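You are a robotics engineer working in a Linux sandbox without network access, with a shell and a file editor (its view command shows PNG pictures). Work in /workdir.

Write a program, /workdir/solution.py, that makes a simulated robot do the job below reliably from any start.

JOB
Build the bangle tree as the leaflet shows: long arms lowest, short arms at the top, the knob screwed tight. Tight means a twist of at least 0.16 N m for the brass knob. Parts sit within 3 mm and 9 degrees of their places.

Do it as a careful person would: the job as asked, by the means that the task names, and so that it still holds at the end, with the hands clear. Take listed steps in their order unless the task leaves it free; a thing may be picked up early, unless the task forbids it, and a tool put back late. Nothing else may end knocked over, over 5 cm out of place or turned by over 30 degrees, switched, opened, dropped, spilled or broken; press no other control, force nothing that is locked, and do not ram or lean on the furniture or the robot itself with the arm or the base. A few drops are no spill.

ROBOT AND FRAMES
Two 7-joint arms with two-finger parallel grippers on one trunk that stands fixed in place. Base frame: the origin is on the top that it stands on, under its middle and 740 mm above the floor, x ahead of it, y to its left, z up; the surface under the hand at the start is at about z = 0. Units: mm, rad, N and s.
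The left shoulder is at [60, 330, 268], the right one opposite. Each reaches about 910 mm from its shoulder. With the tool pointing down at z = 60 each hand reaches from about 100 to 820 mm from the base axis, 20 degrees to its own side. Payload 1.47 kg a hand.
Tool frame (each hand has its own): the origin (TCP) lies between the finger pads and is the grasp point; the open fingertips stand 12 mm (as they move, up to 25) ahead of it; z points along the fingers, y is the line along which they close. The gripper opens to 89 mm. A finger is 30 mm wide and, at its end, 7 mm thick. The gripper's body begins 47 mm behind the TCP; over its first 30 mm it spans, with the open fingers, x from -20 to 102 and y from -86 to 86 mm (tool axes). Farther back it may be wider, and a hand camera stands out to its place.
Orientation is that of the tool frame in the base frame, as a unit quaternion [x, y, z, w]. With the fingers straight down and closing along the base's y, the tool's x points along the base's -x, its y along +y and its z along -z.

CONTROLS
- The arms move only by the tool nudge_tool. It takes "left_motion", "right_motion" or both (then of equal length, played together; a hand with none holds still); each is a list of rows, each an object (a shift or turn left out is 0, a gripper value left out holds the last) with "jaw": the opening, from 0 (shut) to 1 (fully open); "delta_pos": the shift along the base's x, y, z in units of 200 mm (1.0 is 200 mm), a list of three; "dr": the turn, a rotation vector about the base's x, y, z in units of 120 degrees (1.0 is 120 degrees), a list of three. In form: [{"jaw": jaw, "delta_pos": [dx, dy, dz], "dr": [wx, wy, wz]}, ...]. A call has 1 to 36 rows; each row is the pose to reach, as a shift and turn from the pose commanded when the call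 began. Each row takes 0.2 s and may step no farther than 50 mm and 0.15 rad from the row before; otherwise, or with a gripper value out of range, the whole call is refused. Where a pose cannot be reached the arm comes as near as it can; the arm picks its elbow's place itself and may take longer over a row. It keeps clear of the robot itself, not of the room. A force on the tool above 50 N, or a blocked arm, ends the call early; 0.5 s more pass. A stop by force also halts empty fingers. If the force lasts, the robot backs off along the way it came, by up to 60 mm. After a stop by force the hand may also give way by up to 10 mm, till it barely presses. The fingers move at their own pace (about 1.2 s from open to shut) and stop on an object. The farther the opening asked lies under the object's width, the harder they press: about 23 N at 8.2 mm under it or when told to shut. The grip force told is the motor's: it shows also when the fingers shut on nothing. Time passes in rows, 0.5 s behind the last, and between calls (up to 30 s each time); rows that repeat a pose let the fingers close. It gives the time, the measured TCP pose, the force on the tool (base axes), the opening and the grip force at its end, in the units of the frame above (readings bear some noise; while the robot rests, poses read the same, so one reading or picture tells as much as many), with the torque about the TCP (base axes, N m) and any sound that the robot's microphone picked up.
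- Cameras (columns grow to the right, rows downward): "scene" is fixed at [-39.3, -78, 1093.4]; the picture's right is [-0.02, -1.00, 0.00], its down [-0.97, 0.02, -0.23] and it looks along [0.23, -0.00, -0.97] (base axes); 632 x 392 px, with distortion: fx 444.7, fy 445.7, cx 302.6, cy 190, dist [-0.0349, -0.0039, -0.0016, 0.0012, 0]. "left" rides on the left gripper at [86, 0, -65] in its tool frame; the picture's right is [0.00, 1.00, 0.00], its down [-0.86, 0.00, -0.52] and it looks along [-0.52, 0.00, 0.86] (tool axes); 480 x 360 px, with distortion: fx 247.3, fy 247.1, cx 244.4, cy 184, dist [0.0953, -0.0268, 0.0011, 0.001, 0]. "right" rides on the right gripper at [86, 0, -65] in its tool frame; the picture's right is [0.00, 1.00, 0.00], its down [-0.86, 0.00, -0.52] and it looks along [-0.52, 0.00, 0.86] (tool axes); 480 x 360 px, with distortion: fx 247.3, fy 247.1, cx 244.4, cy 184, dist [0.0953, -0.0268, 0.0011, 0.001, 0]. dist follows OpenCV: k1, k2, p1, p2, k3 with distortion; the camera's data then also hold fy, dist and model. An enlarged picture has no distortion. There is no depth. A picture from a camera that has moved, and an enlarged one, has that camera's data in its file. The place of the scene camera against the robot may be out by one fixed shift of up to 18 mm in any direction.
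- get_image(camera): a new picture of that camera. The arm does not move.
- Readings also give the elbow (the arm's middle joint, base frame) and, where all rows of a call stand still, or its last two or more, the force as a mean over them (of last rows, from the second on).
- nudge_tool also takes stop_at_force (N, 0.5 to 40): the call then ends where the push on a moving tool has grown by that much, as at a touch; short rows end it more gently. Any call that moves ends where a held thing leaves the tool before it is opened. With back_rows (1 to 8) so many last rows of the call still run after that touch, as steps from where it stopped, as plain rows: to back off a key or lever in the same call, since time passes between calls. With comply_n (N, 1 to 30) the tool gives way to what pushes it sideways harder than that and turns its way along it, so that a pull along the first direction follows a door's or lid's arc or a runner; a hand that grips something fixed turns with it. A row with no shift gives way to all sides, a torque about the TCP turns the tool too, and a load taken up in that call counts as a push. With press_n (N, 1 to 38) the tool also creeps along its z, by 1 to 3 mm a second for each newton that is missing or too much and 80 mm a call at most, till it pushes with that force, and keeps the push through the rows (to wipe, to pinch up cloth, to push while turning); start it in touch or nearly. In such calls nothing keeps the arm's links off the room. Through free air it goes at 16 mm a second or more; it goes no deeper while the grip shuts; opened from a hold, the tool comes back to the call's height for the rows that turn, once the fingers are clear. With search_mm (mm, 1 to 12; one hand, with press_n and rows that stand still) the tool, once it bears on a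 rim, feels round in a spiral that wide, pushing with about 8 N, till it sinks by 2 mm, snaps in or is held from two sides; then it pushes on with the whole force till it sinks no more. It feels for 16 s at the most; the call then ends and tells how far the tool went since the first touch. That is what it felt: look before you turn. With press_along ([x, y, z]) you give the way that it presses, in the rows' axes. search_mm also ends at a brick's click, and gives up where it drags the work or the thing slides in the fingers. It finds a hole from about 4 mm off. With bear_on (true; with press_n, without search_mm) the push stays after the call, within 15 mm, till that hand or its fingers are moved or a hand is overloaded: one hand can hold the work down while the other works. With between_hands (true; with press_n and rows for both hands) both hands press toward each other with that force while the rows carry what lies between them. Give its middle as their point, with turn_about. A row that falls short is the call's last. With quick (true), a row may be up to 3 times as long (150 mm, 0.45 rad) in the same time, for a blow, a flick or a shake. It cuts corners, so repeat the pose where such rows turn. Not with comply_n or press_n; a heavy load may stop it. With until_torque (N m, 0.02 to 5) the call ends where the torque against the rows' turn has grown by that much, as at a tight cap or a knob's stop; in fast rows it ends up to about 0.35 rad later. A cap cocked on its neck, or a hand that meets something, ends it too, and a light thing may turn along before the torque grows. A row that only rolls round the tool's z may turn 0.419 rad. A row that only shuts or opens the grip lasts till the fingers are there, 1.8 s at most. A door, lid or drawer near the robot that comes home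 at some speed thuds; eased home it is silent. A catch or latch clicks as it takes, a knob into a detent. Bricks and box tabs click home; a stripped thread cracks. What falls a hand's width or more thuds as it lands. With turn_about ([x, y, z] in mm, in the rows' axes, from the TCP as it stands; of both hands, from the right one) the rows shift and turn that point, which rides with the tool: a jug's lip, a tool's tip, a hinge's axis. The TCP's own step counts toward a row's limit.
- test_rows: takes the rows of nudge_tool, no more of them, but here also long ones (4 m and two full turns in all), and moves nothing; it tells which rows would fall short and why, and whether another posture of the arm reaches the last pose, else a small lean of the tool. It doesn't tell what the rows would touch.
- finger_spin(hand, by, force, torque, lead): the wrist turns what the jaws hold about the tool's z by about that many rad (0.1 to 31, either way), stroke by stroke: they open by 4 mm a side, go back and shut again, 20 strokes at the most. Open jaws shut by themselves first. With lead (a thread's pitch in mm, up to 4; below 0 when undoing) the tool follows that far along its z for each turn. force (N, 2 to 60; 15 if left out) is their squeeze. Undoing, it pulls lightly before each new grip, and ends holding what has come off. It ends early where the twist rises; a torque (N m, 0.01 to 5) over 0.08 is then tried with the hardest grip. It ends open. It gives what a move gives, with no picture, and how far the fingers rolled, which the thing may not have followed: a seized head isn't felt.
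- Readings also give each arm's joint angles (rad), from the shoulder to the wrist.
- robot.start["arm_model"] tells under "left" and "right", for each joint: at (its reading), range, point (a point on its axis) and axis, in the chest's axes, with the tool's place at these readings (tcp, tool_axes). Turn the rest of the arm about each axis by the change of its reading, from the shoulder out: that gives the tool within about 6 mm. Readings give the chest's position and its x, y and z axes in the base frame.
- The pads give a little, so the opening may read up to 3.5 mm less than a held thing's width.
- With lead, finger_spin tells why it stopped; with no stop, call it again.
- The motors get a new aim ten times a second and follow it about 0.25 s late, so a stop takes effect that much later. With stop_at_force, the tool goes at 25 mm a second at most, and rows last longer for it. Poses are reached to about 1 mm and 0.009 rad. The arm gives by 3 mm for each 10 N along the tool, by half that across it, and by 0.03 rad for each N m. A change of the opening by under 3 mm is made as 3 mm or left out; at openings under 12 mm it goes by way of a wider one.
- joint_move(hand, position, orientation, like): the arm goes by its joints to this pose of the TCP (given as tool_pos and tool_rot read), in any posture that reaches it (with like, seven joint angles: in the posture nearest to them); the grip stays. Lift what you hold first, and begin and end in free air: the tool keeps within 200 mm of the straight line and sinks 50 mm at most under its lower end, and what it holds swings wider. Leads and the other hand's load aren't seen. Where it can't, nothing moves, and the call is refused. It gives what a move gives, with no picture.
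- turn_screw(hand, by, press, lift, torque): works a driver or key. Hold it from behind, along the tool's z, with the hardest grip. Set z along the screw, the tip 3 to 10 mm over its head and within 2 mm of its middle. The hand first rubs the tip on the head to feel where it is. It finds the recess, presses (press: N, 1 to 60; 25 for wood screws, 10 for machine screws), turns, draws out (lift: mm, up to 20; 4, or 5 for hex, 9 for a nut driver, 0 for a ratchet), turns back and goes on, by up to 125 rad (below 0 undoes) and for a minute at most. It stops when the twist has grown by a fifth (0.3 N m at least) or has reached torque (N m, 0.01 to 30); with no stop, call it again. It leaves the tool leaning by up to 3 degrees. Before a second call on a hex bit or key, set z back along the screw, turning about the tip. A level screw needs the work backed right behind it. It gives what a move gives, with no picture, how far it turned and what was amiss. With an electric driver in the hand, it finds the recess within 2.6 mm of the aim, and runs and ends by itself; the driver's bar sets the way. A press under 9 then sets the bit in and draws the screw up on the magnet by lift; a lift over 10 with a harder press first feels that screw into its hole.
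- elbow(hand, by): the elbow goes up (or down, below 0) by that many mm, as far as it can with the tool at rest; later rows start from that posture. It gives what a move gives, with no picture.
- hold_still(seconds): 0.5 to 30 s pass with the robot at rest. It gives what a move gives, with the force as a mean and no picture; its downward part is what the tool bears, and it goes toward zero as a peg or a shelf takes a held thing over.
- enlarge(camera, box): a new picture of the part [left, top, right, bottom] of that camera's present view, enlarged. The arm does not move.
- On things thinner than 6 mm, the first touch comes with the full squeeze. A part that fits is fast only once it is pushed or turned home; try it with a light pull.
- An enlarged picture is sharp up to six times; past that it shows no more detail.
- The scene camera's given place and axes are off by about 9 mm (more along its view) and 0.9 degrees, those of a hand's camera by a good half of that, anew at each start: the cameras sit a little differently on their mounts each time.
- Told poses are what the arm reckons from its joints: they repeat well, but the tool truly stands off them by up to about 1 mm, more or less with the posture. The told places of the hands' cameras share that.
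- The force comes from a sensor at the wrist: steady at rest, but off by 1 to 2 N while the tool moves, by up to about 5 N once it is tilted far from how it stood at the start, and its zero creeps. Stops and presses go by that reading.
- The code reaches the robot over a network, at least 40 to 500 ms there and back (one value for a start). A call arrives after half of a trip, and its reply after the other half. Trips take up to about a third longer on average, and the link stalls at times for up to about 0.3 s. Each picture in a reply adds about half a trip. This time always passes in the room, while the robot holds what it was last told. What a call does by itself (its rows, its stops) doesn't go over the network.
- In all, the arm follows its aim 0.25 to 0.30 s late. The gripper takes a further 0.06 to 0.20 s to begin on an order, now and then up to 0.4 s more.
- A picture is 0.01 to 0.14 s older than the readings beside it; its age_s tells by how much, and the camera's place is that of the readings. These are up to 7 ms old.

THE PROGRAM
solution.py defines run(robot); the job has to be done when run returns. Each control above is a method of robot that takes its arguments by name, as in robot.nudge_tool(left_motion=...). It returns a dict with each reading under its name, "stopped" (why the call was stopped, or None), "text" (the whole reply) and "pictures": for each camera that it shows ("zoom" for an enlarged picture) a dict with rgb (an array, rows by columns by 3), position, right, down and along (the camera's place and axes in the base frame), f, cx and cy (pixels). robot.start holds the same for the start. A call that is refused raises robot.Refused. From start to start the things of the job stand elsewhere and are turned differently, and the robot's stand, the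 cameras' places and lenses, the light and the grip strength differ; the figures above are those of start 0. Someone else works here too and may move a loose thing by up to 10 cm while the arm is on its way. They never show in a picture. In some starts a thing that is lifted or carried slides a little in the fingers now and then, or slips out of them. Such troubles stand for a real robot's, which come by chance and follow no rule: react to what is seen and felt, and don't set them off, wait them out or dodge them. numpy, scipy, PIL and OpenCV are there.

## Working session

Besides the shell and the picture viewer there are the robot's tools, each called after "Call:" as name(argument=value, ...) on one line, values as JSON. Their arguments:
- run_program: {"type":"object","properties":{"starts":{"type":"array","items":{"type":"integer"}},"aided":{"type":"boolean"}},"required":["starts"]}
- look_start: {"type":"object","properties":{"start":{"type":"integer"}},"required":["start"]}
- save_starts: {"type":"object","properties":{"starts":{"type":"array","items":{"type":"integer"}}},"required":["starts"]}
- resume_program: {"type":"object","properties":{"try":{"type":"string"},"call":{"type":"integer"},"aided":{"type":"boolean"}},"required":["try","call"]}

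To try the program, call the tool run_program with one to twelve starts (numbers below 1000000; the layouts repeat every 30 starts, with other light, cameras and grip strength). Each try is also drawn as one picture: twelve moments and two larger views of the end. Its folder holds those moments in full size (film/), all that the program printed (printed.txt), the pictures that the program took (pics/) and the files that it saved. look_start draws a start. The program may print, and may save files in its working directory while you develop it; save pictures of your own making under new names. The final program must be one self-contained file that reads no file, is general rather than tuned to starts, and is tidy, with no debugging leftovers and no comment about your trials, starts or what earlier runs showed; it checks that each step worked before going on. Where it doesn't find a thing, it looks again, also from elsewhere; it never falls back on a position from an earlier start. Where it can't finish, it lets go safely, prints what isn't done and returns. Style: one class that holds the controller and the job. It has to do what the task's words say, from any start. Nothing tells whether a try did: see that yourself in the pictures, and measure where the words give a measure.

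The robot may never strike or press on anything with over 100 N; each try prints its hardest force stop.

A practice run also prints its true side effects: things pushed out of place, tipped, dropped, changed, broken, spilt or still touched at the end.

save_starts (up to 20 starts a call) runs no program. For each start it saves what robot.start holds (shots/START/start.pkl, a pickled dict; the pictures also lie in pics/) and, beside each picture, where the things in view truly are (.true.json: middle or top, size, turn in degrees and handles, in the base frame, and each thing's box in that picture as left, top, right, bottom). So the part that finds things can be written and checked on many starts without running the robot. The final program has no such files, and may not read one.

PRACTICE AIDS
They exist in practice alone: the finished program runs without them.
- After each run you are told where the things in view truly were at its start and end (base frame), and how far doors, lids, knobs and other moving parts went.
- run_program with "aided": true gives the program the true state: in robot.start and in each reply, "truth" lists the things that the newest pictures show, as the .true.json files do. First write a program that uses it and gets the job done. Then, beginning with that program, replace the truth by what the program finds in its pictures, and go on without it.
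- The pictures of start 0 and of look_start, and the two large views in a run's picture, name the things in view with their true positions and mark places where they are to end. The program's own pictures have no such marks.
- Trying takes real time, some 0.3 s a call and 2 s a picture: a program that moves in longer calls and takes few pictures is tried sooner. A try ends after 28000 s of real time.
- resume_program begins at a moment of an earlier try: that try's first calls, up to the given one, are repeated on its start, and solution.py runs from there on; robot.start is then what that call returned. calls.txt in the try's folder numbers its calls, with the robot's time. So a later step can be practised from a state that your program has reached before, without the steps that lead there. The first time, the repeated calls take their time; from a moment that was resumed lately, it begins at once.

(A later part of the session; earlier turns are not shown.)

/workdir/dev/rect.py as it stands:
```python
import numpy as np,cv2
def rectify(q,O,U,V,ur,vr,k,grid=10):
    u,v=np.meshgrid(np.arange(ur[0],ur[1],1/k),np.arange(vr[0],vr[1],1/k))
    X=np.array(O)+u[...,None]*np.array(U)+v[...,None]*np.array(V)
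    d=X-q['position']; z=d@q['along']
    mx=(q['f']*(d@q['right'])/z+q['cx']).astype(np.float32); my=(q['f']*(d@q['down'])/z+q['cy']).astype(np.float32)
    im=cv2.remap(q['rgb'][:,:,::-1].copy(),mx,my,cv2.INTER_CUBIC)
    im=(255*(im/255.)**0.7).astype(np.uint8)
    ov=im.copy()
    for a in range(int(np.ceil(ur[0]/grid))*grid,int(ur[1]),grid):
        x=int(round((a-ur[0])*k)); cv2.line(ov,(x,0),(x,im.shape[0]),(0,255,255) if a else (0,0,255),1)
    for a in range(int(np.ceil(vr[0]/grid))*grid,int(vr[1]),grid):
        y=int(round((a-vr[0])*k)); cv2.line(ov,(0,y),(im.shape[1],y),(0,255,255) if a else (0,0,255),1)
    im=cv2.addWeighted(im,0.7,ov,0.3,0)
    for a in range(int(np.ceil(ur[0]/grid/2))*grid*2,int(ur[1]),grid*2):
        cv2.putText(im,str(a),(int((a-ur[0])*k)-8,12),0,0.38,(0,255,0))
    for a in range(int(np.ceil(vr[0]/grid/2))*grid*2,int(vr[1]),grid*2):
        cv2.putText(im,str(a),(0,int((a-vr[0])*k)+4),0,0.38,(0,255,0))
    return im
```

View /workdir/pics/a.png

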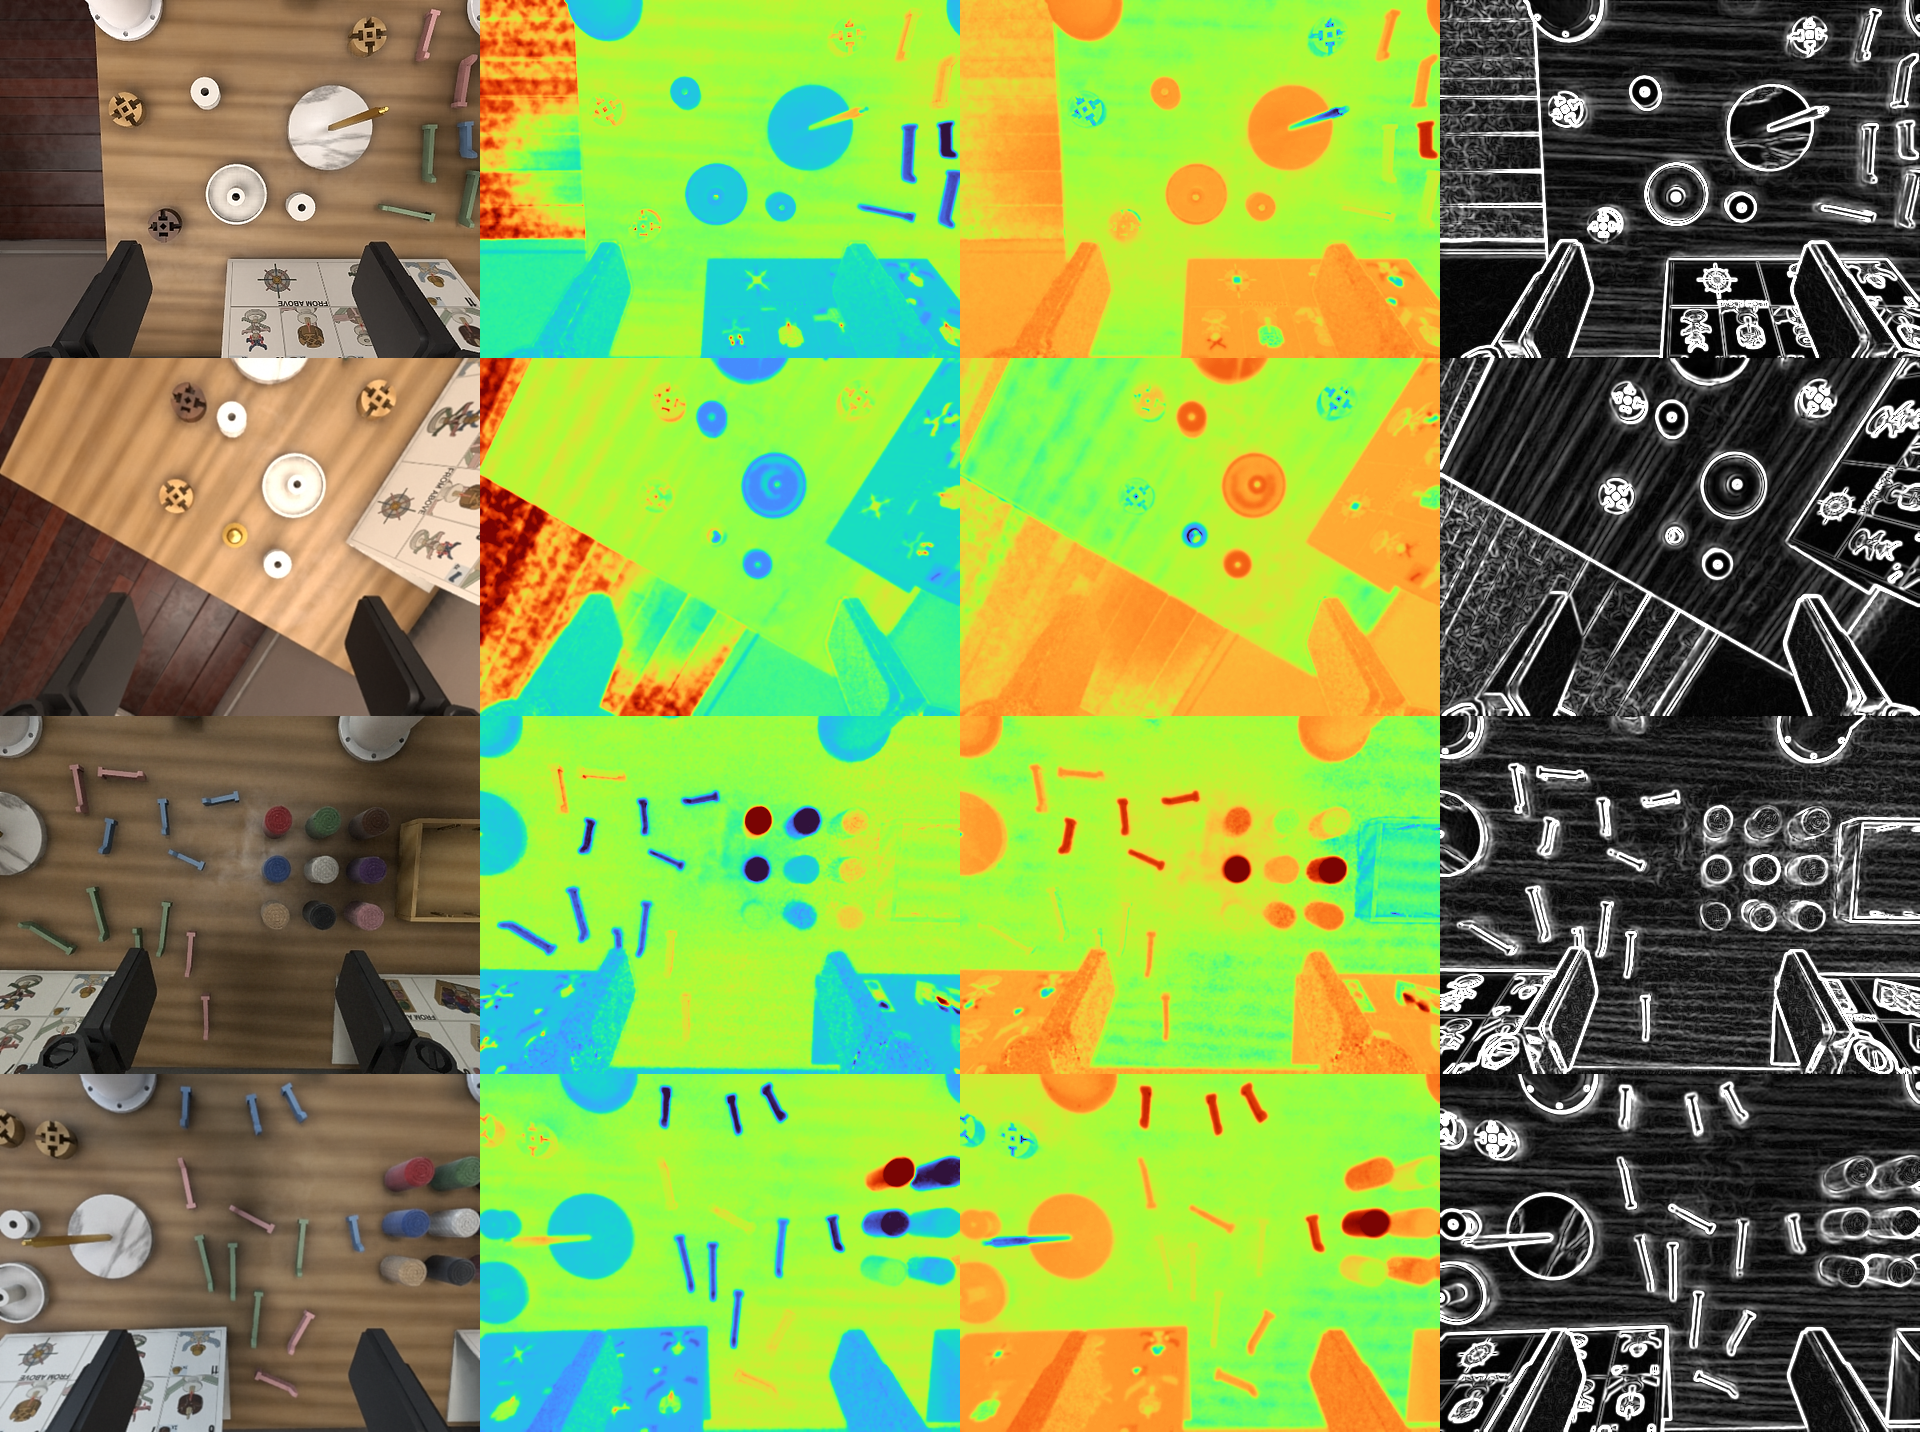

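```bash
cd /workdir; cat > /tmp/a.py <<'E'
import sys; sys.path.insert(0,'dev')
from rect import *; import pickle
from scipy.spatial.transform import Rotation as Rot
S=pickle.load(open('runs/008_start0/store.pkl','rb'))
p,q,o=S['side']; R=Rot.from_quat(o['left_tool_rot']).as_matrix(); print(o['left_tool_pos'],q['position'],q['along'])
a=rectify(q,o['left_tool_pos']+np.array([0,-4,0]),R[:,0],R[:,2],(-75,45),(-10,40),12,grid=5)
S=pickle.load(open('runs/006_start0/store.pkl','rb'))
p,q,o,_=S['pale0']
b=rectify(q,[301,-228,22],[np.cos(np.radians(79)),np.sin(np.radians(79)),0],[np.sin(np.radians(79)),-np.cos(np.radians(79)),0],(-35,35),(-35,35),10,grid=5)
p,q,o,_=S['post2']; r=q['right'].copy(); r[2]=0
c=rectify(q,[303,-72,196],r,[0,0,-1],(-37,37),(-20,50),10,grid=5)
cv2.imwrite('pics/a.png',np.vstack([a,np.hstack([b,c])]))
E
python3 /tmp/a.py
```

```text
[379.3, 120.3, 329.8] [371.9 -88.1 315.2] [ 0.0562  0.9981 -0.0271]
```

View /workdir/pics/a.png

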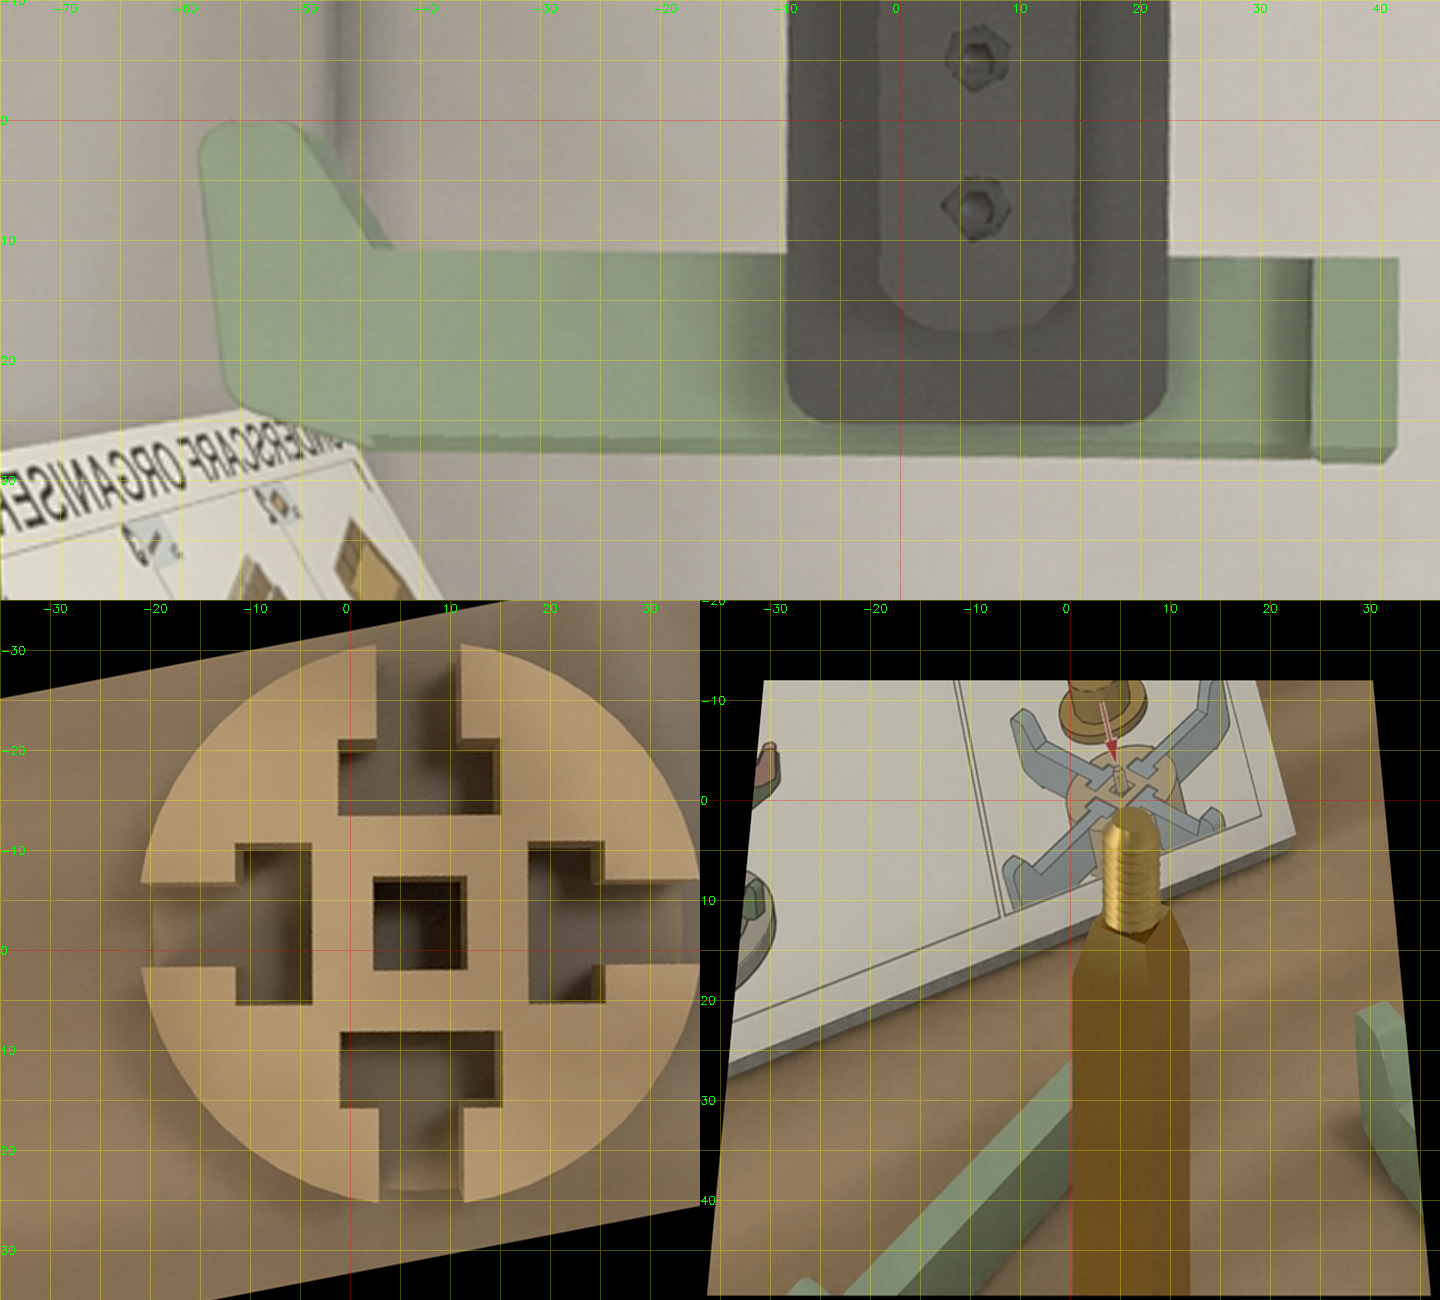

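```bash
cd /workdir && ls -la . dev runs && cat dev/base.py && cat dev/truth.py && cat solution.py
```

```text
.:
total 36
drwxr-xr-x  7 agent agent 4096 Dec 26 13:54 .
drwxr-xr-x 22 root  root  4096 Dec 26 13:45 ..
drwxr-xr-x  2 agent agent 4096 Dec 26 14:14 dev
drwxr-xr-x  2 agent agent 4096 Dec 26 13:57 pics
drwxr-xr-x 15 agent agent 4096 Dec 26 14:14 runs
drwxr-xr-x 32 agent agent 4096 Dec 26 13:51 shots
-rw-r--r--  1 agent agent 4351 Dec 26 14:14 solution.py
drwxr-xr-x  3 agent agent 4096 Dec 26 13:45 start0

dev:
total 32
drwxr-xr-x 2 agent agent 4096 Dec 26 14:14 .
drwxr-xr-x 7 agent agent 4096 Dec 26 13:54 ..
-rw-r--r-- 1 agent agent 3054 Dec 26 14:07 base.py
-rw-r--r-- 1 agent agent 1821 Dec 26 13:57 lay.py
-rw-r--r-- 1 agent agent  616 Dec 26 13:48 mont.py
-rw-r--r-- 1 agent agent 1169 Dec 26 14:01 rect.py
-rw-r--r-- 1 agent agent  483 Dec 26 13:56 tile.py
-rw-r--r-- 1 agent agent  244 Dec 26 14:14 truth.py

runs:
total 60
drwxr-xr-x 15 agent agent 4096 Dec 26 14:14 .
drwxr-xr-x  7 agent agent 4096 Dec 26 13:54 ..
drwxr-xr-x  3 agent agent 4096 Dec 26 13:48 002_start1
drwxr-xr-x  4 agent agent 4096 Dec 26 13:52 004_start0
drwxr-xr-x  4 agent agent 4096 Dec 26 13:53 005_start0
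drwxr-xr-x  4 agent agent 4096 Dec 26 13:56 006_start0
drwxr-xr-x  4 agent agent 4096 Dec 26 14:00 007_start0
drwxr-xr-x  4 agent agent 4096 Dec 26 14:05 008_start0
drwxr-xr-x  4 agent agent 4096 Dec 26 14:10 009_start0
drwxr-xr-x  4 agent agent 4096 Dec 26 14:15 010_start0
drwxr-xr-x  4 agent agent 4096 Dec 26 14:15 010_start12
drwxr-xr-x  4 agent agent 4096 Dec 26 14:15 010_start19
drwxr-xr-x  4 agent agent 4096 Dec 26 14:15 010_start4
drwxr-xr-x  4 agent agent 4096 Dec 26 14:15 010_start7
drwxr-xr-x  4 agent agent 4096 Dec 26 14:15 010_start9
import numpy as np, cv2
from scipy.spatial.transform import Rotation as Rot
DOWN=Rot.from_quat([0,1,0,0])
class B:
    def __init__(s,robot):
        s.r=robot; s.last=robot.start
        s.pos={h:np.array(robot.start[h+'_tool_pos'],float) for h in('left','right')}
        s.rot={h:Rot.from_quat(robot.start[h+'_tool_rot']) for h in('left','right')}
    def move(s,h,p=None,R=None,jaw=None,step=45,**kw):
        p=s.pos[h] if p is None else np.array(p,float); R=s.rot[h] if R is None else R
        d=p-s.pos[h]; w=(R*s.rot[h].inv()).as_rotvec()
        n=max(1,int(np.ceil(max(np.linalg.norm(d)/step,np.linalg.norm(w)/0.14))))
        rows=[]
        for i in range(1,n+1):
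            row={'delta_pos':list(d*i/n/200),'dr':list(w*i/n/np.radians(120))}
            if jaw is not None: row['jaw']=jaw
            rows.append(row)
        o=s.r.nudge_tool(**{h+'_motion':rows},**kw); s.last=o
        s.pos[h]=p; s.rot[h]=R
        e=np.linalg.norm(p-o[h+'_tool_pos'])
        if o['stopped'] or e>2.5:
            print('STOP',o['stopped'],e,[l for l in o['text'].split('\n') if not l.startswith(('left_','right_','chest','time'))])
            s.pos[h]=np.array(o[h+'_tool_pos']); s.rot[h]=Rot.from_quat(o[h+'_tool_rot'])
        return o
def save(n,p): cv2.imwrite(n+'.png',p['rgb'][:,:,::-1])
import pickle
CAMP=np.array([86,0,-65.]); CAMA=np.array([-0.5166,0,0.8562])
def look_pose(target,dist,yaw,pitch):
    """tool pose so the camera looks at target from dist; pitch=0: camera looks straight down; yaw about z"""
    R=Rot.from_euler('z',yaw,degrees=True)*Rot.from_euler('y',31.1-pitch,degrees=True)*DOWN
    c=np.array(target,float)-R.apply(CAMA)*dist
    return c-R.apply(CAMP),R
def proj(p,X):
    d=np.array(X,float)-p['position']; z=d@p['along']
    x=d@p['right']/z; y=d@p['down']/z
    if 'dist' in p:
        k1,k2,p1,p2,k3=p['dist']; r2=x*x+y*y; g=1+k1*r2+k2*r2*r2
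        x,y=x*g+2*p1*x*y+p2*(r2+2*x*x),y*g+p1*(r2+2*y*y)+2*p2*x*y
    return np.array([p['f']*x+p['cx'],p.get('fy',p['f'])*y+p['cy']]),z
def yawR(yaw,tilt=0):
    return Rot.from_euler('z',yaw,degrees=True)*Rot.from_euler('y',tilt,degrees=True)*DOWN
class S(B):
    def __init__(s,robot):
        B.__init__(s,robot); s.store={}
    def shot(s,h,name,X,size,p=None):
        if p is None: p=s.r.get_image(camera=h)['pictures'][h]
        uv,z=proj(p,X); w=max(40,size/z*p['f']/2); hh=w*0.75
        uv=np.clip(uv,[w,hh],[480-w,360-hh]) if w<240 else uv
        box=[uv[0]-w,uv[1]-hh,uv[0]+w,uv[1]+hh]
        q=s.r.enlarge(camera=h,box=[float(x) for x in box])['pictures']['zoom']
        o={k:v for k,v in s.last.items() if k not in('pictures',)}
        s.store[name]=(p,q,o); save(name,q); pickle.dump(s.store,open('store.pkl','wb'))
        return p
    def grip(s,h,jaw):
        o=s.r.nudge_tool(**{h+'_motion':[{'jaw':jaw}]}); s.last=o
        print('grip',h,jaw,o[h+'_opening'],o[h+'_finger_force'],o[h+'_contact_force'],o['stopped']); return o
def tip(op): # fingertip lead at an opening
    return float(np.interp(op,[0,8,27,58,89],[24.0,24.2,23.8,20.5,11.6]))
import json
def things(s):
    T={}
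    for c in ('scene','left','right'):
        for t in json.load(open(f'/workdir/shots/{s%30}/pics/000_{c}.true.json'))['things']:
            T[(t['name'],tuple(t['centre']))]=t
    return list(T.values())
import numpy as np, cv2
from scipy.spatial.transform import Rotation as Rot
DOWN=Rot.from_quat([0,1,0,0])
class B:
    def __init__(s,robot):
        s.r=robot; s.last=robot.start
        s.pos={h:np.array(robot.start[h+'_tool_pos'],float) for h in('left','right')}
        s.rot={h:Rot.from_quat(robot.start[h+'_tool_rot']) for h in('left','right')}
    def move(s,h,p=None,R=None,jaw=None,step=45,**kw):
        p=s.pos[h] if p is None else np.array(p,float); R=s.rot[h] if R is None else R
        d=p-s.pos[h]; w=(R*s.rot[h].inv()).as_rotvec()
        n=max(1,int(np.ceil(max(np.linalg.norm(d)/step,np.linalg.norm(w)/0.14))))
        rows=[]
        for i in range(1,n+1):
            row={'delta_pos':list(d*i/n/200),'dr':list(w*i/n/np.radians(120))}
            if jaw is not None: row['jaw']=jaw
            rows.append(row)
        o=s.r.nudge_tool(**{h+'_motion':rows},**kw); s.last=o
        s.pos[h]=p; s.rot[h]=R
        e=np.linalg.norm(p-o[h+'_tool_pos'])
        if o['stopped'] or e>2.5:
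            print('STOP',o['stopped'],e,[l for l in o['text'].split('\n') if not l.startswith(('left_','right_','chest','time'))])
            s.pos[h]=np.array(o[h+'_tool_pos']); s.rot[h]=Rot.from_quat(o[h+'_tool_rot'])
        return o
def save(n,p): cv2.imwrite(n+'.png',p['rgb'][:,:,::-1])
import pickle
CAMP=np.array([86,0,-65.]); CAMA=np.array([-0.5166,0,0.8562])
def look_pose(target,dist,yaw,pitch):
    """tool pose so the camera looks at target from dist; pitch=0: camera looks straight down; yaw about z"""
    R=Rot.from_euler('z',yaw,degrees=True)*Rot.from_euler('y',31.1-pitch,degrees=True)*DOWN
    c=np.array(target,float)-R.apply(CAMA)*dist
    return c-R.apply(CAMP),R
def proj(p,X):
    d=np.array(X,float)-p['position']; z=d@p['along']
    x=d@p['right']/z; y=d@p['down']/z
    if 'dist' in p:
        k1,k2,p1,p2,k3=p['dist']; r2=x*x+y*y; g=1+k1*r2+k2*r2*r2
        x,y=x*g+2*p1*x*y+p2*(r2+2*x*x),y*g+p1*(r2+2*y*y)+2*p2*x*y
    return np.array([p['f']*x+p['cx'],p.get('fy',p['f'])*y+p['cy']]),z
def yawR(yaw,tilt=0):
    return Rot.from_euler('z',yaw,degrees=True)*Rot.from_euler('y',tilt,degrees=True)*DOWN
class S(B):
    def __init__(s,robot):
        B.__init__(s,robot); s.store={}
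    def shot(s,h,name,X,size,p=None):
        if p is None: p=s.r.get_image(camera=h)['pictures'][h]
        uv,z=proj(p,X); w=max(40,size/z*p['f']/2); hh=w*0.75
        uv=np.clip(uv,[w,hh],[480-w,360-hh]) if w<240 else uv
        box=[uv[0]-w,uv[1]-hh,uv[0]+w,uv[1]+hh]
        q=s.r.enlarge(camera=h,box=[float(x) for x in box])['pictures']['zoom']
        o={k:v for k,v in s.last.items() if k not in('pictures',)}
        s.store[name]=(p,q,o); save(name,q); pickle.dump(s.store,open('store.pkl','wb'))
        return p
    def grip(s,h,jaw):
        o=s.r.nudge_tool(**{h+'_motion':[{'jaw':jaw}]}); s.last=o
        print('grip',h,jaw,o[h+'_opening'],o[h+'_finger_force'],o[h+'_contact_force'],o['stopped']); return o
def tip(op): # fingertip lead at an opening
    return float(np.interp(op,[0,8,27,58,89],[24.0,24.2,23.8,20.5,11.6]))
import time
def run(robot):
    b=S(robot); views=[]
    def snap(h,box=(0,0,480,360)):
        try: q=robot.enlarge(camera=h,box=list(box))['pictures']['zoom']
        except robot.Refused as e: print(e); return
        views.append((h,q,{k:v for k,v in b.last.items() if k!='pictures'}))
    def cam(c,yaw,tilt):
        R=yawR(yaw,tilt); return np.array(c)-R.apply(CAMP),R
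    for h in('left','right'): b.move(h,[*b.pos[h][:2],400])
    b.move('left',[300,400,400],yawR(60)); b.move('left',[100,650,400],yawR(120))
    b.move('right',[350,-400,400],yawR(-30))
    for c,yaw,tilt in [([330,-620,480],-60,25),([330,-400,480],-30,10),([330,-120,480],0,25),([300,-100,480],0,0)]:
        b.move('right',*cam(c,yaw,tilt),step=35); b.last=robot.hold_still(seconds=0.5); snap('right')
    snap('right',(0,0,240,180)); snap('right',(240,0,480,180))
    b.move('right',[300,-400,400],yawR(-60)); b.move('right',[100,-650,400],yawR(-120))
    o=robot.get_image(camera='scene'); views.append(('scene',o['pictures']['scene'],{}))
    b.move('left',[300,400,400],yawR(60))
    for c,yaw,tilt in [([330,300,480],30,10),([330,100,480],0,25),([300,100,480],0,0)]:
        b.move('left',*cam(c,yaw,tilt),step=35); b.last=robot.hold_still(seconds=0.5); snap('left')
    pickle.dump(views,open('views.pkl','wb'))
```

View /workdir/start0/pics/000_scene.png

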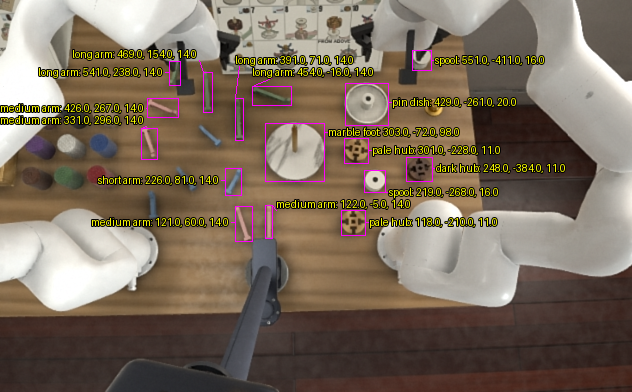

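```bash
cd /workdir && ls pics runs/004_start0 runs/005_start0 runs/006_start0 runs/007_start0 runs/008_start0 runs/009_start0 runs/010_start0; cat dev/lay.py; cat dev/tile.py; python3 -c "
import json
d=json.load(open('shots/0/pics/000_scene.true.json'))
print(json.dumps(d)[:3000])"
```

```text
pics:
a.png
b.png
c.png
lay0.png
lay1.png
leaf.png
mont0.png
mont1.png
mont2.png

runs/004_start0:
calls.txt
film
film.png
pics
printed.txt
solution.py

runs/005_start0:
calls.txt
film
film.png
leaf0.png
leaf1.png
leaf2.png
pics
printed.txt
solution.py

runs/006_start0:
calls.txt
dark0.png
dark1.png
dish0.png
dish1.png
film
film.png
foot0.png
foot1.png
foot2.png
knob0.png
knob1.png
leaf0.png
leaf1.png
leaf2.png
long0.png
long1.png
long2.png
med0.png
med1.png
med2.png
pale0.png
pale1.png
pics
post0.png
post1.png
post2.png
printed.txt
short0.png
short1.png
short2.png
solution.py
spool0.png
spool1.png
store.pkl

runs/007_start0:
calls.txt
film
film.png
g-90_0.09.png
g-90_0.3.png
g-90_0.65.png
g-90_1.png
g0_0.09.png
g0_0.3.png
g0_0.65.png
g0_1.png
gz-90_0.09.png
gz-90_1.png
gz0_0.09.png
gz0_0.png
gz0_1.png
own0.09.png
own0.3.png
own0.65.png
own1.png
pics
printed.txt
solution.py
store.pkl

runs/008_start0:
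back.png
calls.txt
film
film.png
hubside.png
hubside0.png
hubunder.png
inhand.png
inhub.png
inknob.png
inspool.png
knobside.png
knobside0.png
knobunder.png
pics
pre.png
prehub.png
preknob.png
prespool.png
printed.txt
side.png
sidehead.png
solution.py
spoolside.png
spoolside0.png
spoolunder.png
store.pkl
under.png
underhead.png

runs/009_start0:
calls.txt
dishside.png
dishside0.png
dishunder.png
film
film.png
indish.png
inknob.png
inspool.png
knobside.png
knobside0.png
knobunder.png
pics
predish.png
preknob.png
prespool.png
printed.txt
solution.py
spoolside.png
spoolside0.png
spoolunder.png
store.pkl

runs/010_start0:
calls.txt
film
film.png
pics
printed.txt
solution.py
views.pkl
import json,numpy as np,cv2,pickle
ims=[]
for s in range(30):
    T={}
    for c in ('scene','left','right'):
        for t in json.load(open(f'shots/{s}/pics/000_{c}.true.json'))['things']:
            T[(t['name'],tuple(t['centre']))]=t
    d=pickle.load(open(f'shots/{s}/start.pkl','rb'))
    im=np.full((250,400,3),255,np.uint8); k=0.25
    P=lambda x,y:(int(200-y*k),int(215-x*k))
    for y in(330,-330): cv2.circle(im,P(60,y),int(63*k),(0,0,0),1)
    cv2.circle(im,P(0,0),int(50*k),(0,0,0),1)
    for h in('left','right'): cv2.drawMarker(im,P(*d[h+'_tool_pos'][:2]),(0,0,255),0,8)
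    names=[]
    for (n,c),t in T.items():
        names.append(n)
        col={'long arm':(0,150,0),'medium arm':(150,100,255),'short arm':(255,100,0),'pale hub':(50,180,230),'dark hub':(0,0,90)}.get(n,(120,120,120))
        if 'arm' in n:
            a=np.radians(t['yaw']); L=t['size'][0]/2
            cv2.line(im,P(c[0]-L*np.cos(a),c[1]-L*np.sin(a)),P(c[0]+L*np.cos(a),c[1]+L*np.sin(a)),col,2)
            cv2.circle(im,P(c[0]-L*np.cos(a),c[1]-L*np.sin(a)),2,(0,0,0),-1)
        else: cv2.circle(im,P(*c[:2]),int(t['size'][0]/2*k),col,-1 if 'foot' not in n else 2)
    cv2.putText(im,str(s),(3,15),0,0.5,(0,0,0)); cv2.rectangle(im,(0,0),(399,249),(0,0,0))
    ims.append(im)
    f=[t for t in T.values() if 'foot' in t['name']][0]
    print(s,len(T),f['centre'],f['yaw'],f['size'],{n:names.count(n) for n in set(names) if n not in('long arm','medium arm','pale hub','spool','marble foot','pin dish','dark hub')}, set(tuple(t['size']) for t in T.values()), set(t['tilt'] for t in T.values()),set(t['foot_top_z'][0] for t in T.values()))
cv2.imwrite('pics/lay0.png',np.vstack([np.hstack(ims[i:i+4]) for i in range(0,16,4)]))
ims+=[ims[0]*0]*2
cv2.imwrite('pics/lay1.png',np.vstack([np.hstack(ims[i:i+4]) for i in range(16,32,4)]))
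import cv2,sys,numpy as np
out,cols=sys.argv[1],int(sys.argv[2]); fs=sys.argv[3:]
ims=[cv2.imread(f) for f in fs]
H=max(i.shape[0] for i in ims); W=max(i.shape[1] for i in ims)
T=[]
for f,i in zip(fs,ims):
    c=np.zeros((H,W,3),np.uint8); c[:i.shape[0],:i.shape[1]]=i
    cv2.putText(c,f.split('/')[-1][:-4],(4,16),0,0.55,(0,255,255),1); T.append(c)
while len(T)%cols: T.append(np.zeros_like(T[0]))
cv2.imwrite(out,np.vstack([np.hstack(T[i:i+cols]) for i in range(0,len(T),cols)]))
{"time_s": 0.0, "things": [{"name": "marble foot", "centre": [303.0, -72.0, 98.0], "size": [150.0, 150.0, 196.0], "yaw": 58.0, "tilt": 0, "foot_top_z": [0.0, 196.0], "box": [265, 123, 324, 181]}, {"name": "pin dish", "centre": [429.0, -261.0, 20.0], "size": [112.0, 112.0, 40.0], "yaw": 165.0, "tilt": 0, "foot_top_z": [0.0, 40.0], "box": [345, 83, 388, 125]}, {"name": "pale hub", "centre": [118.0, -210.0, 11.0], "size": [58.0, 58.0, 22.0], "yaw": 179.0, "tilt": 0, "foot_top_z": [0.0, 22.0], "box": [341, 210, 365, 235]}, {"name": "long arm", "centre": [454.0, -16.0, 14.0], "size": [103.0, 16.0, 28.0], "yaw": -113.0, "tilt": 0, "foot_top_z": [0.0, 29.0], "box": [252, 86, 291, 105]}, {"name": "long arm", "centre": [391.0, 71.0, 14.0], "size": [103.0, 16.0, 28.0], "yaw": 3.0, "tilt": 0, "foot_top_z": [0.0, 29.0], "box": [235, 98, 243, 140]}, {"name": "long arm", "centre": [469.0, 154.0, 14.0], "size": [103.0, 16.0, 28.0], "yaw": 4.0, "tilt": 0, "foot_top_z": [0.0, 29.0], "box": [203, 72, 212, 112]}, {"name": "long arm", "centre": [541.0, 238.0, 14.0], "size": [103.0, 16.0, 28.0], "yaw": 171.0, "tilt": 0, "foot_top_z": [0.0, 29.0], "box": [169, 61, 180, 85]}, {"name": "spool", "centre": [551.0, -411.0, 16.0], "size": [48.0, 48.0, 32.0], "yaw": -8.0, "tilt": 0, "foot_top_z": [0.0, 32.0], "box": [412, 50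, 431, 70]}, {"name": "dark hub", "centre": [248.0, -384.0, 11.0], "size": [58.0, 58.0, 22.0], "yaw": 7.0, "tilt": 0, "foot_top_z": [0.0, 22.0], "box": [406, 157, 432, 181]}, {"name": "medium arm", "centre": [426.0, 267.0, 14.0], "size": [84.0, 16.0, 28.0], "yaw": -115.0, "tilt": 0, "foot_top_z": [0.0, 29.0], "box": [147, 98, 178, 117]}, {"name": "medium arm", "centre": [331.0, 296.0, 14.0], "size": [84.0, 16.0, 28.0], "yaw": -159.0, "tilt": 0, "foot_top_z": [0.0, 29.0], "box": [141, 128, 157, 159]}, {"name": "medium arm", "centre": [122.0, -5.0, 14.0], "size": [84.0, 16.0, 28.0], "yaw": -1.0, "tilt": 0, "foot_top_z": [0.0, 29.0], "box": [265, 205, 272, 238]}, {"name": "medium arm", "centre": [121.0, 60.0, 14.0], "size": [84.0, 16.0, 28.0], "yaw": 18.0, "tilt": 0, "foot_top_z": [0.0, 29.0], "box": [235, 206, 252, 241]}, {"name": "spool", "centre": [219.0, -268.0, 16.0], "size": [48.0, 48.0, 32.0], "yaw": -12.0, "tilt": 0, "foot_top_z": [0.0, 32.0], "box": [364, 170, 385, 192]}, {"name": "pale hub", "centre": [301.0, -228.0, 11.0], "size": [58.0, 58.0, 22.0], "yaw": 79.0, "tilt": 0, "foot_top_z": [0.0, 22.0], "box": [344, 138, 368, 163]}, {"name": "short arm", "centre": [226.0, 81.0, 14.0], "size": [65.0, 16.0, 28.0], "yaw": -29.0, "tilt": 0, "foot_top_z": [0.0, 29.0], "box": [225, 168, 241, 195]}]}
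```

```bash
cd /workdir && python3 dev/tile.py pics/a.png 3 runs/006_start0/{post0,post1,foot0,pale0,pale1,dark1,spool1,dish1,knob1,long0,long1,short2}.png && python3 dev/tile.py pics/b.png 3 runs/008_start0/{pre,inhand,side,sidehead,inhub,hubside,hubunder}.png runs/009_start0/{indish,inspool,inknob,knobside,dishside}.png
```

```text
(no output)
```

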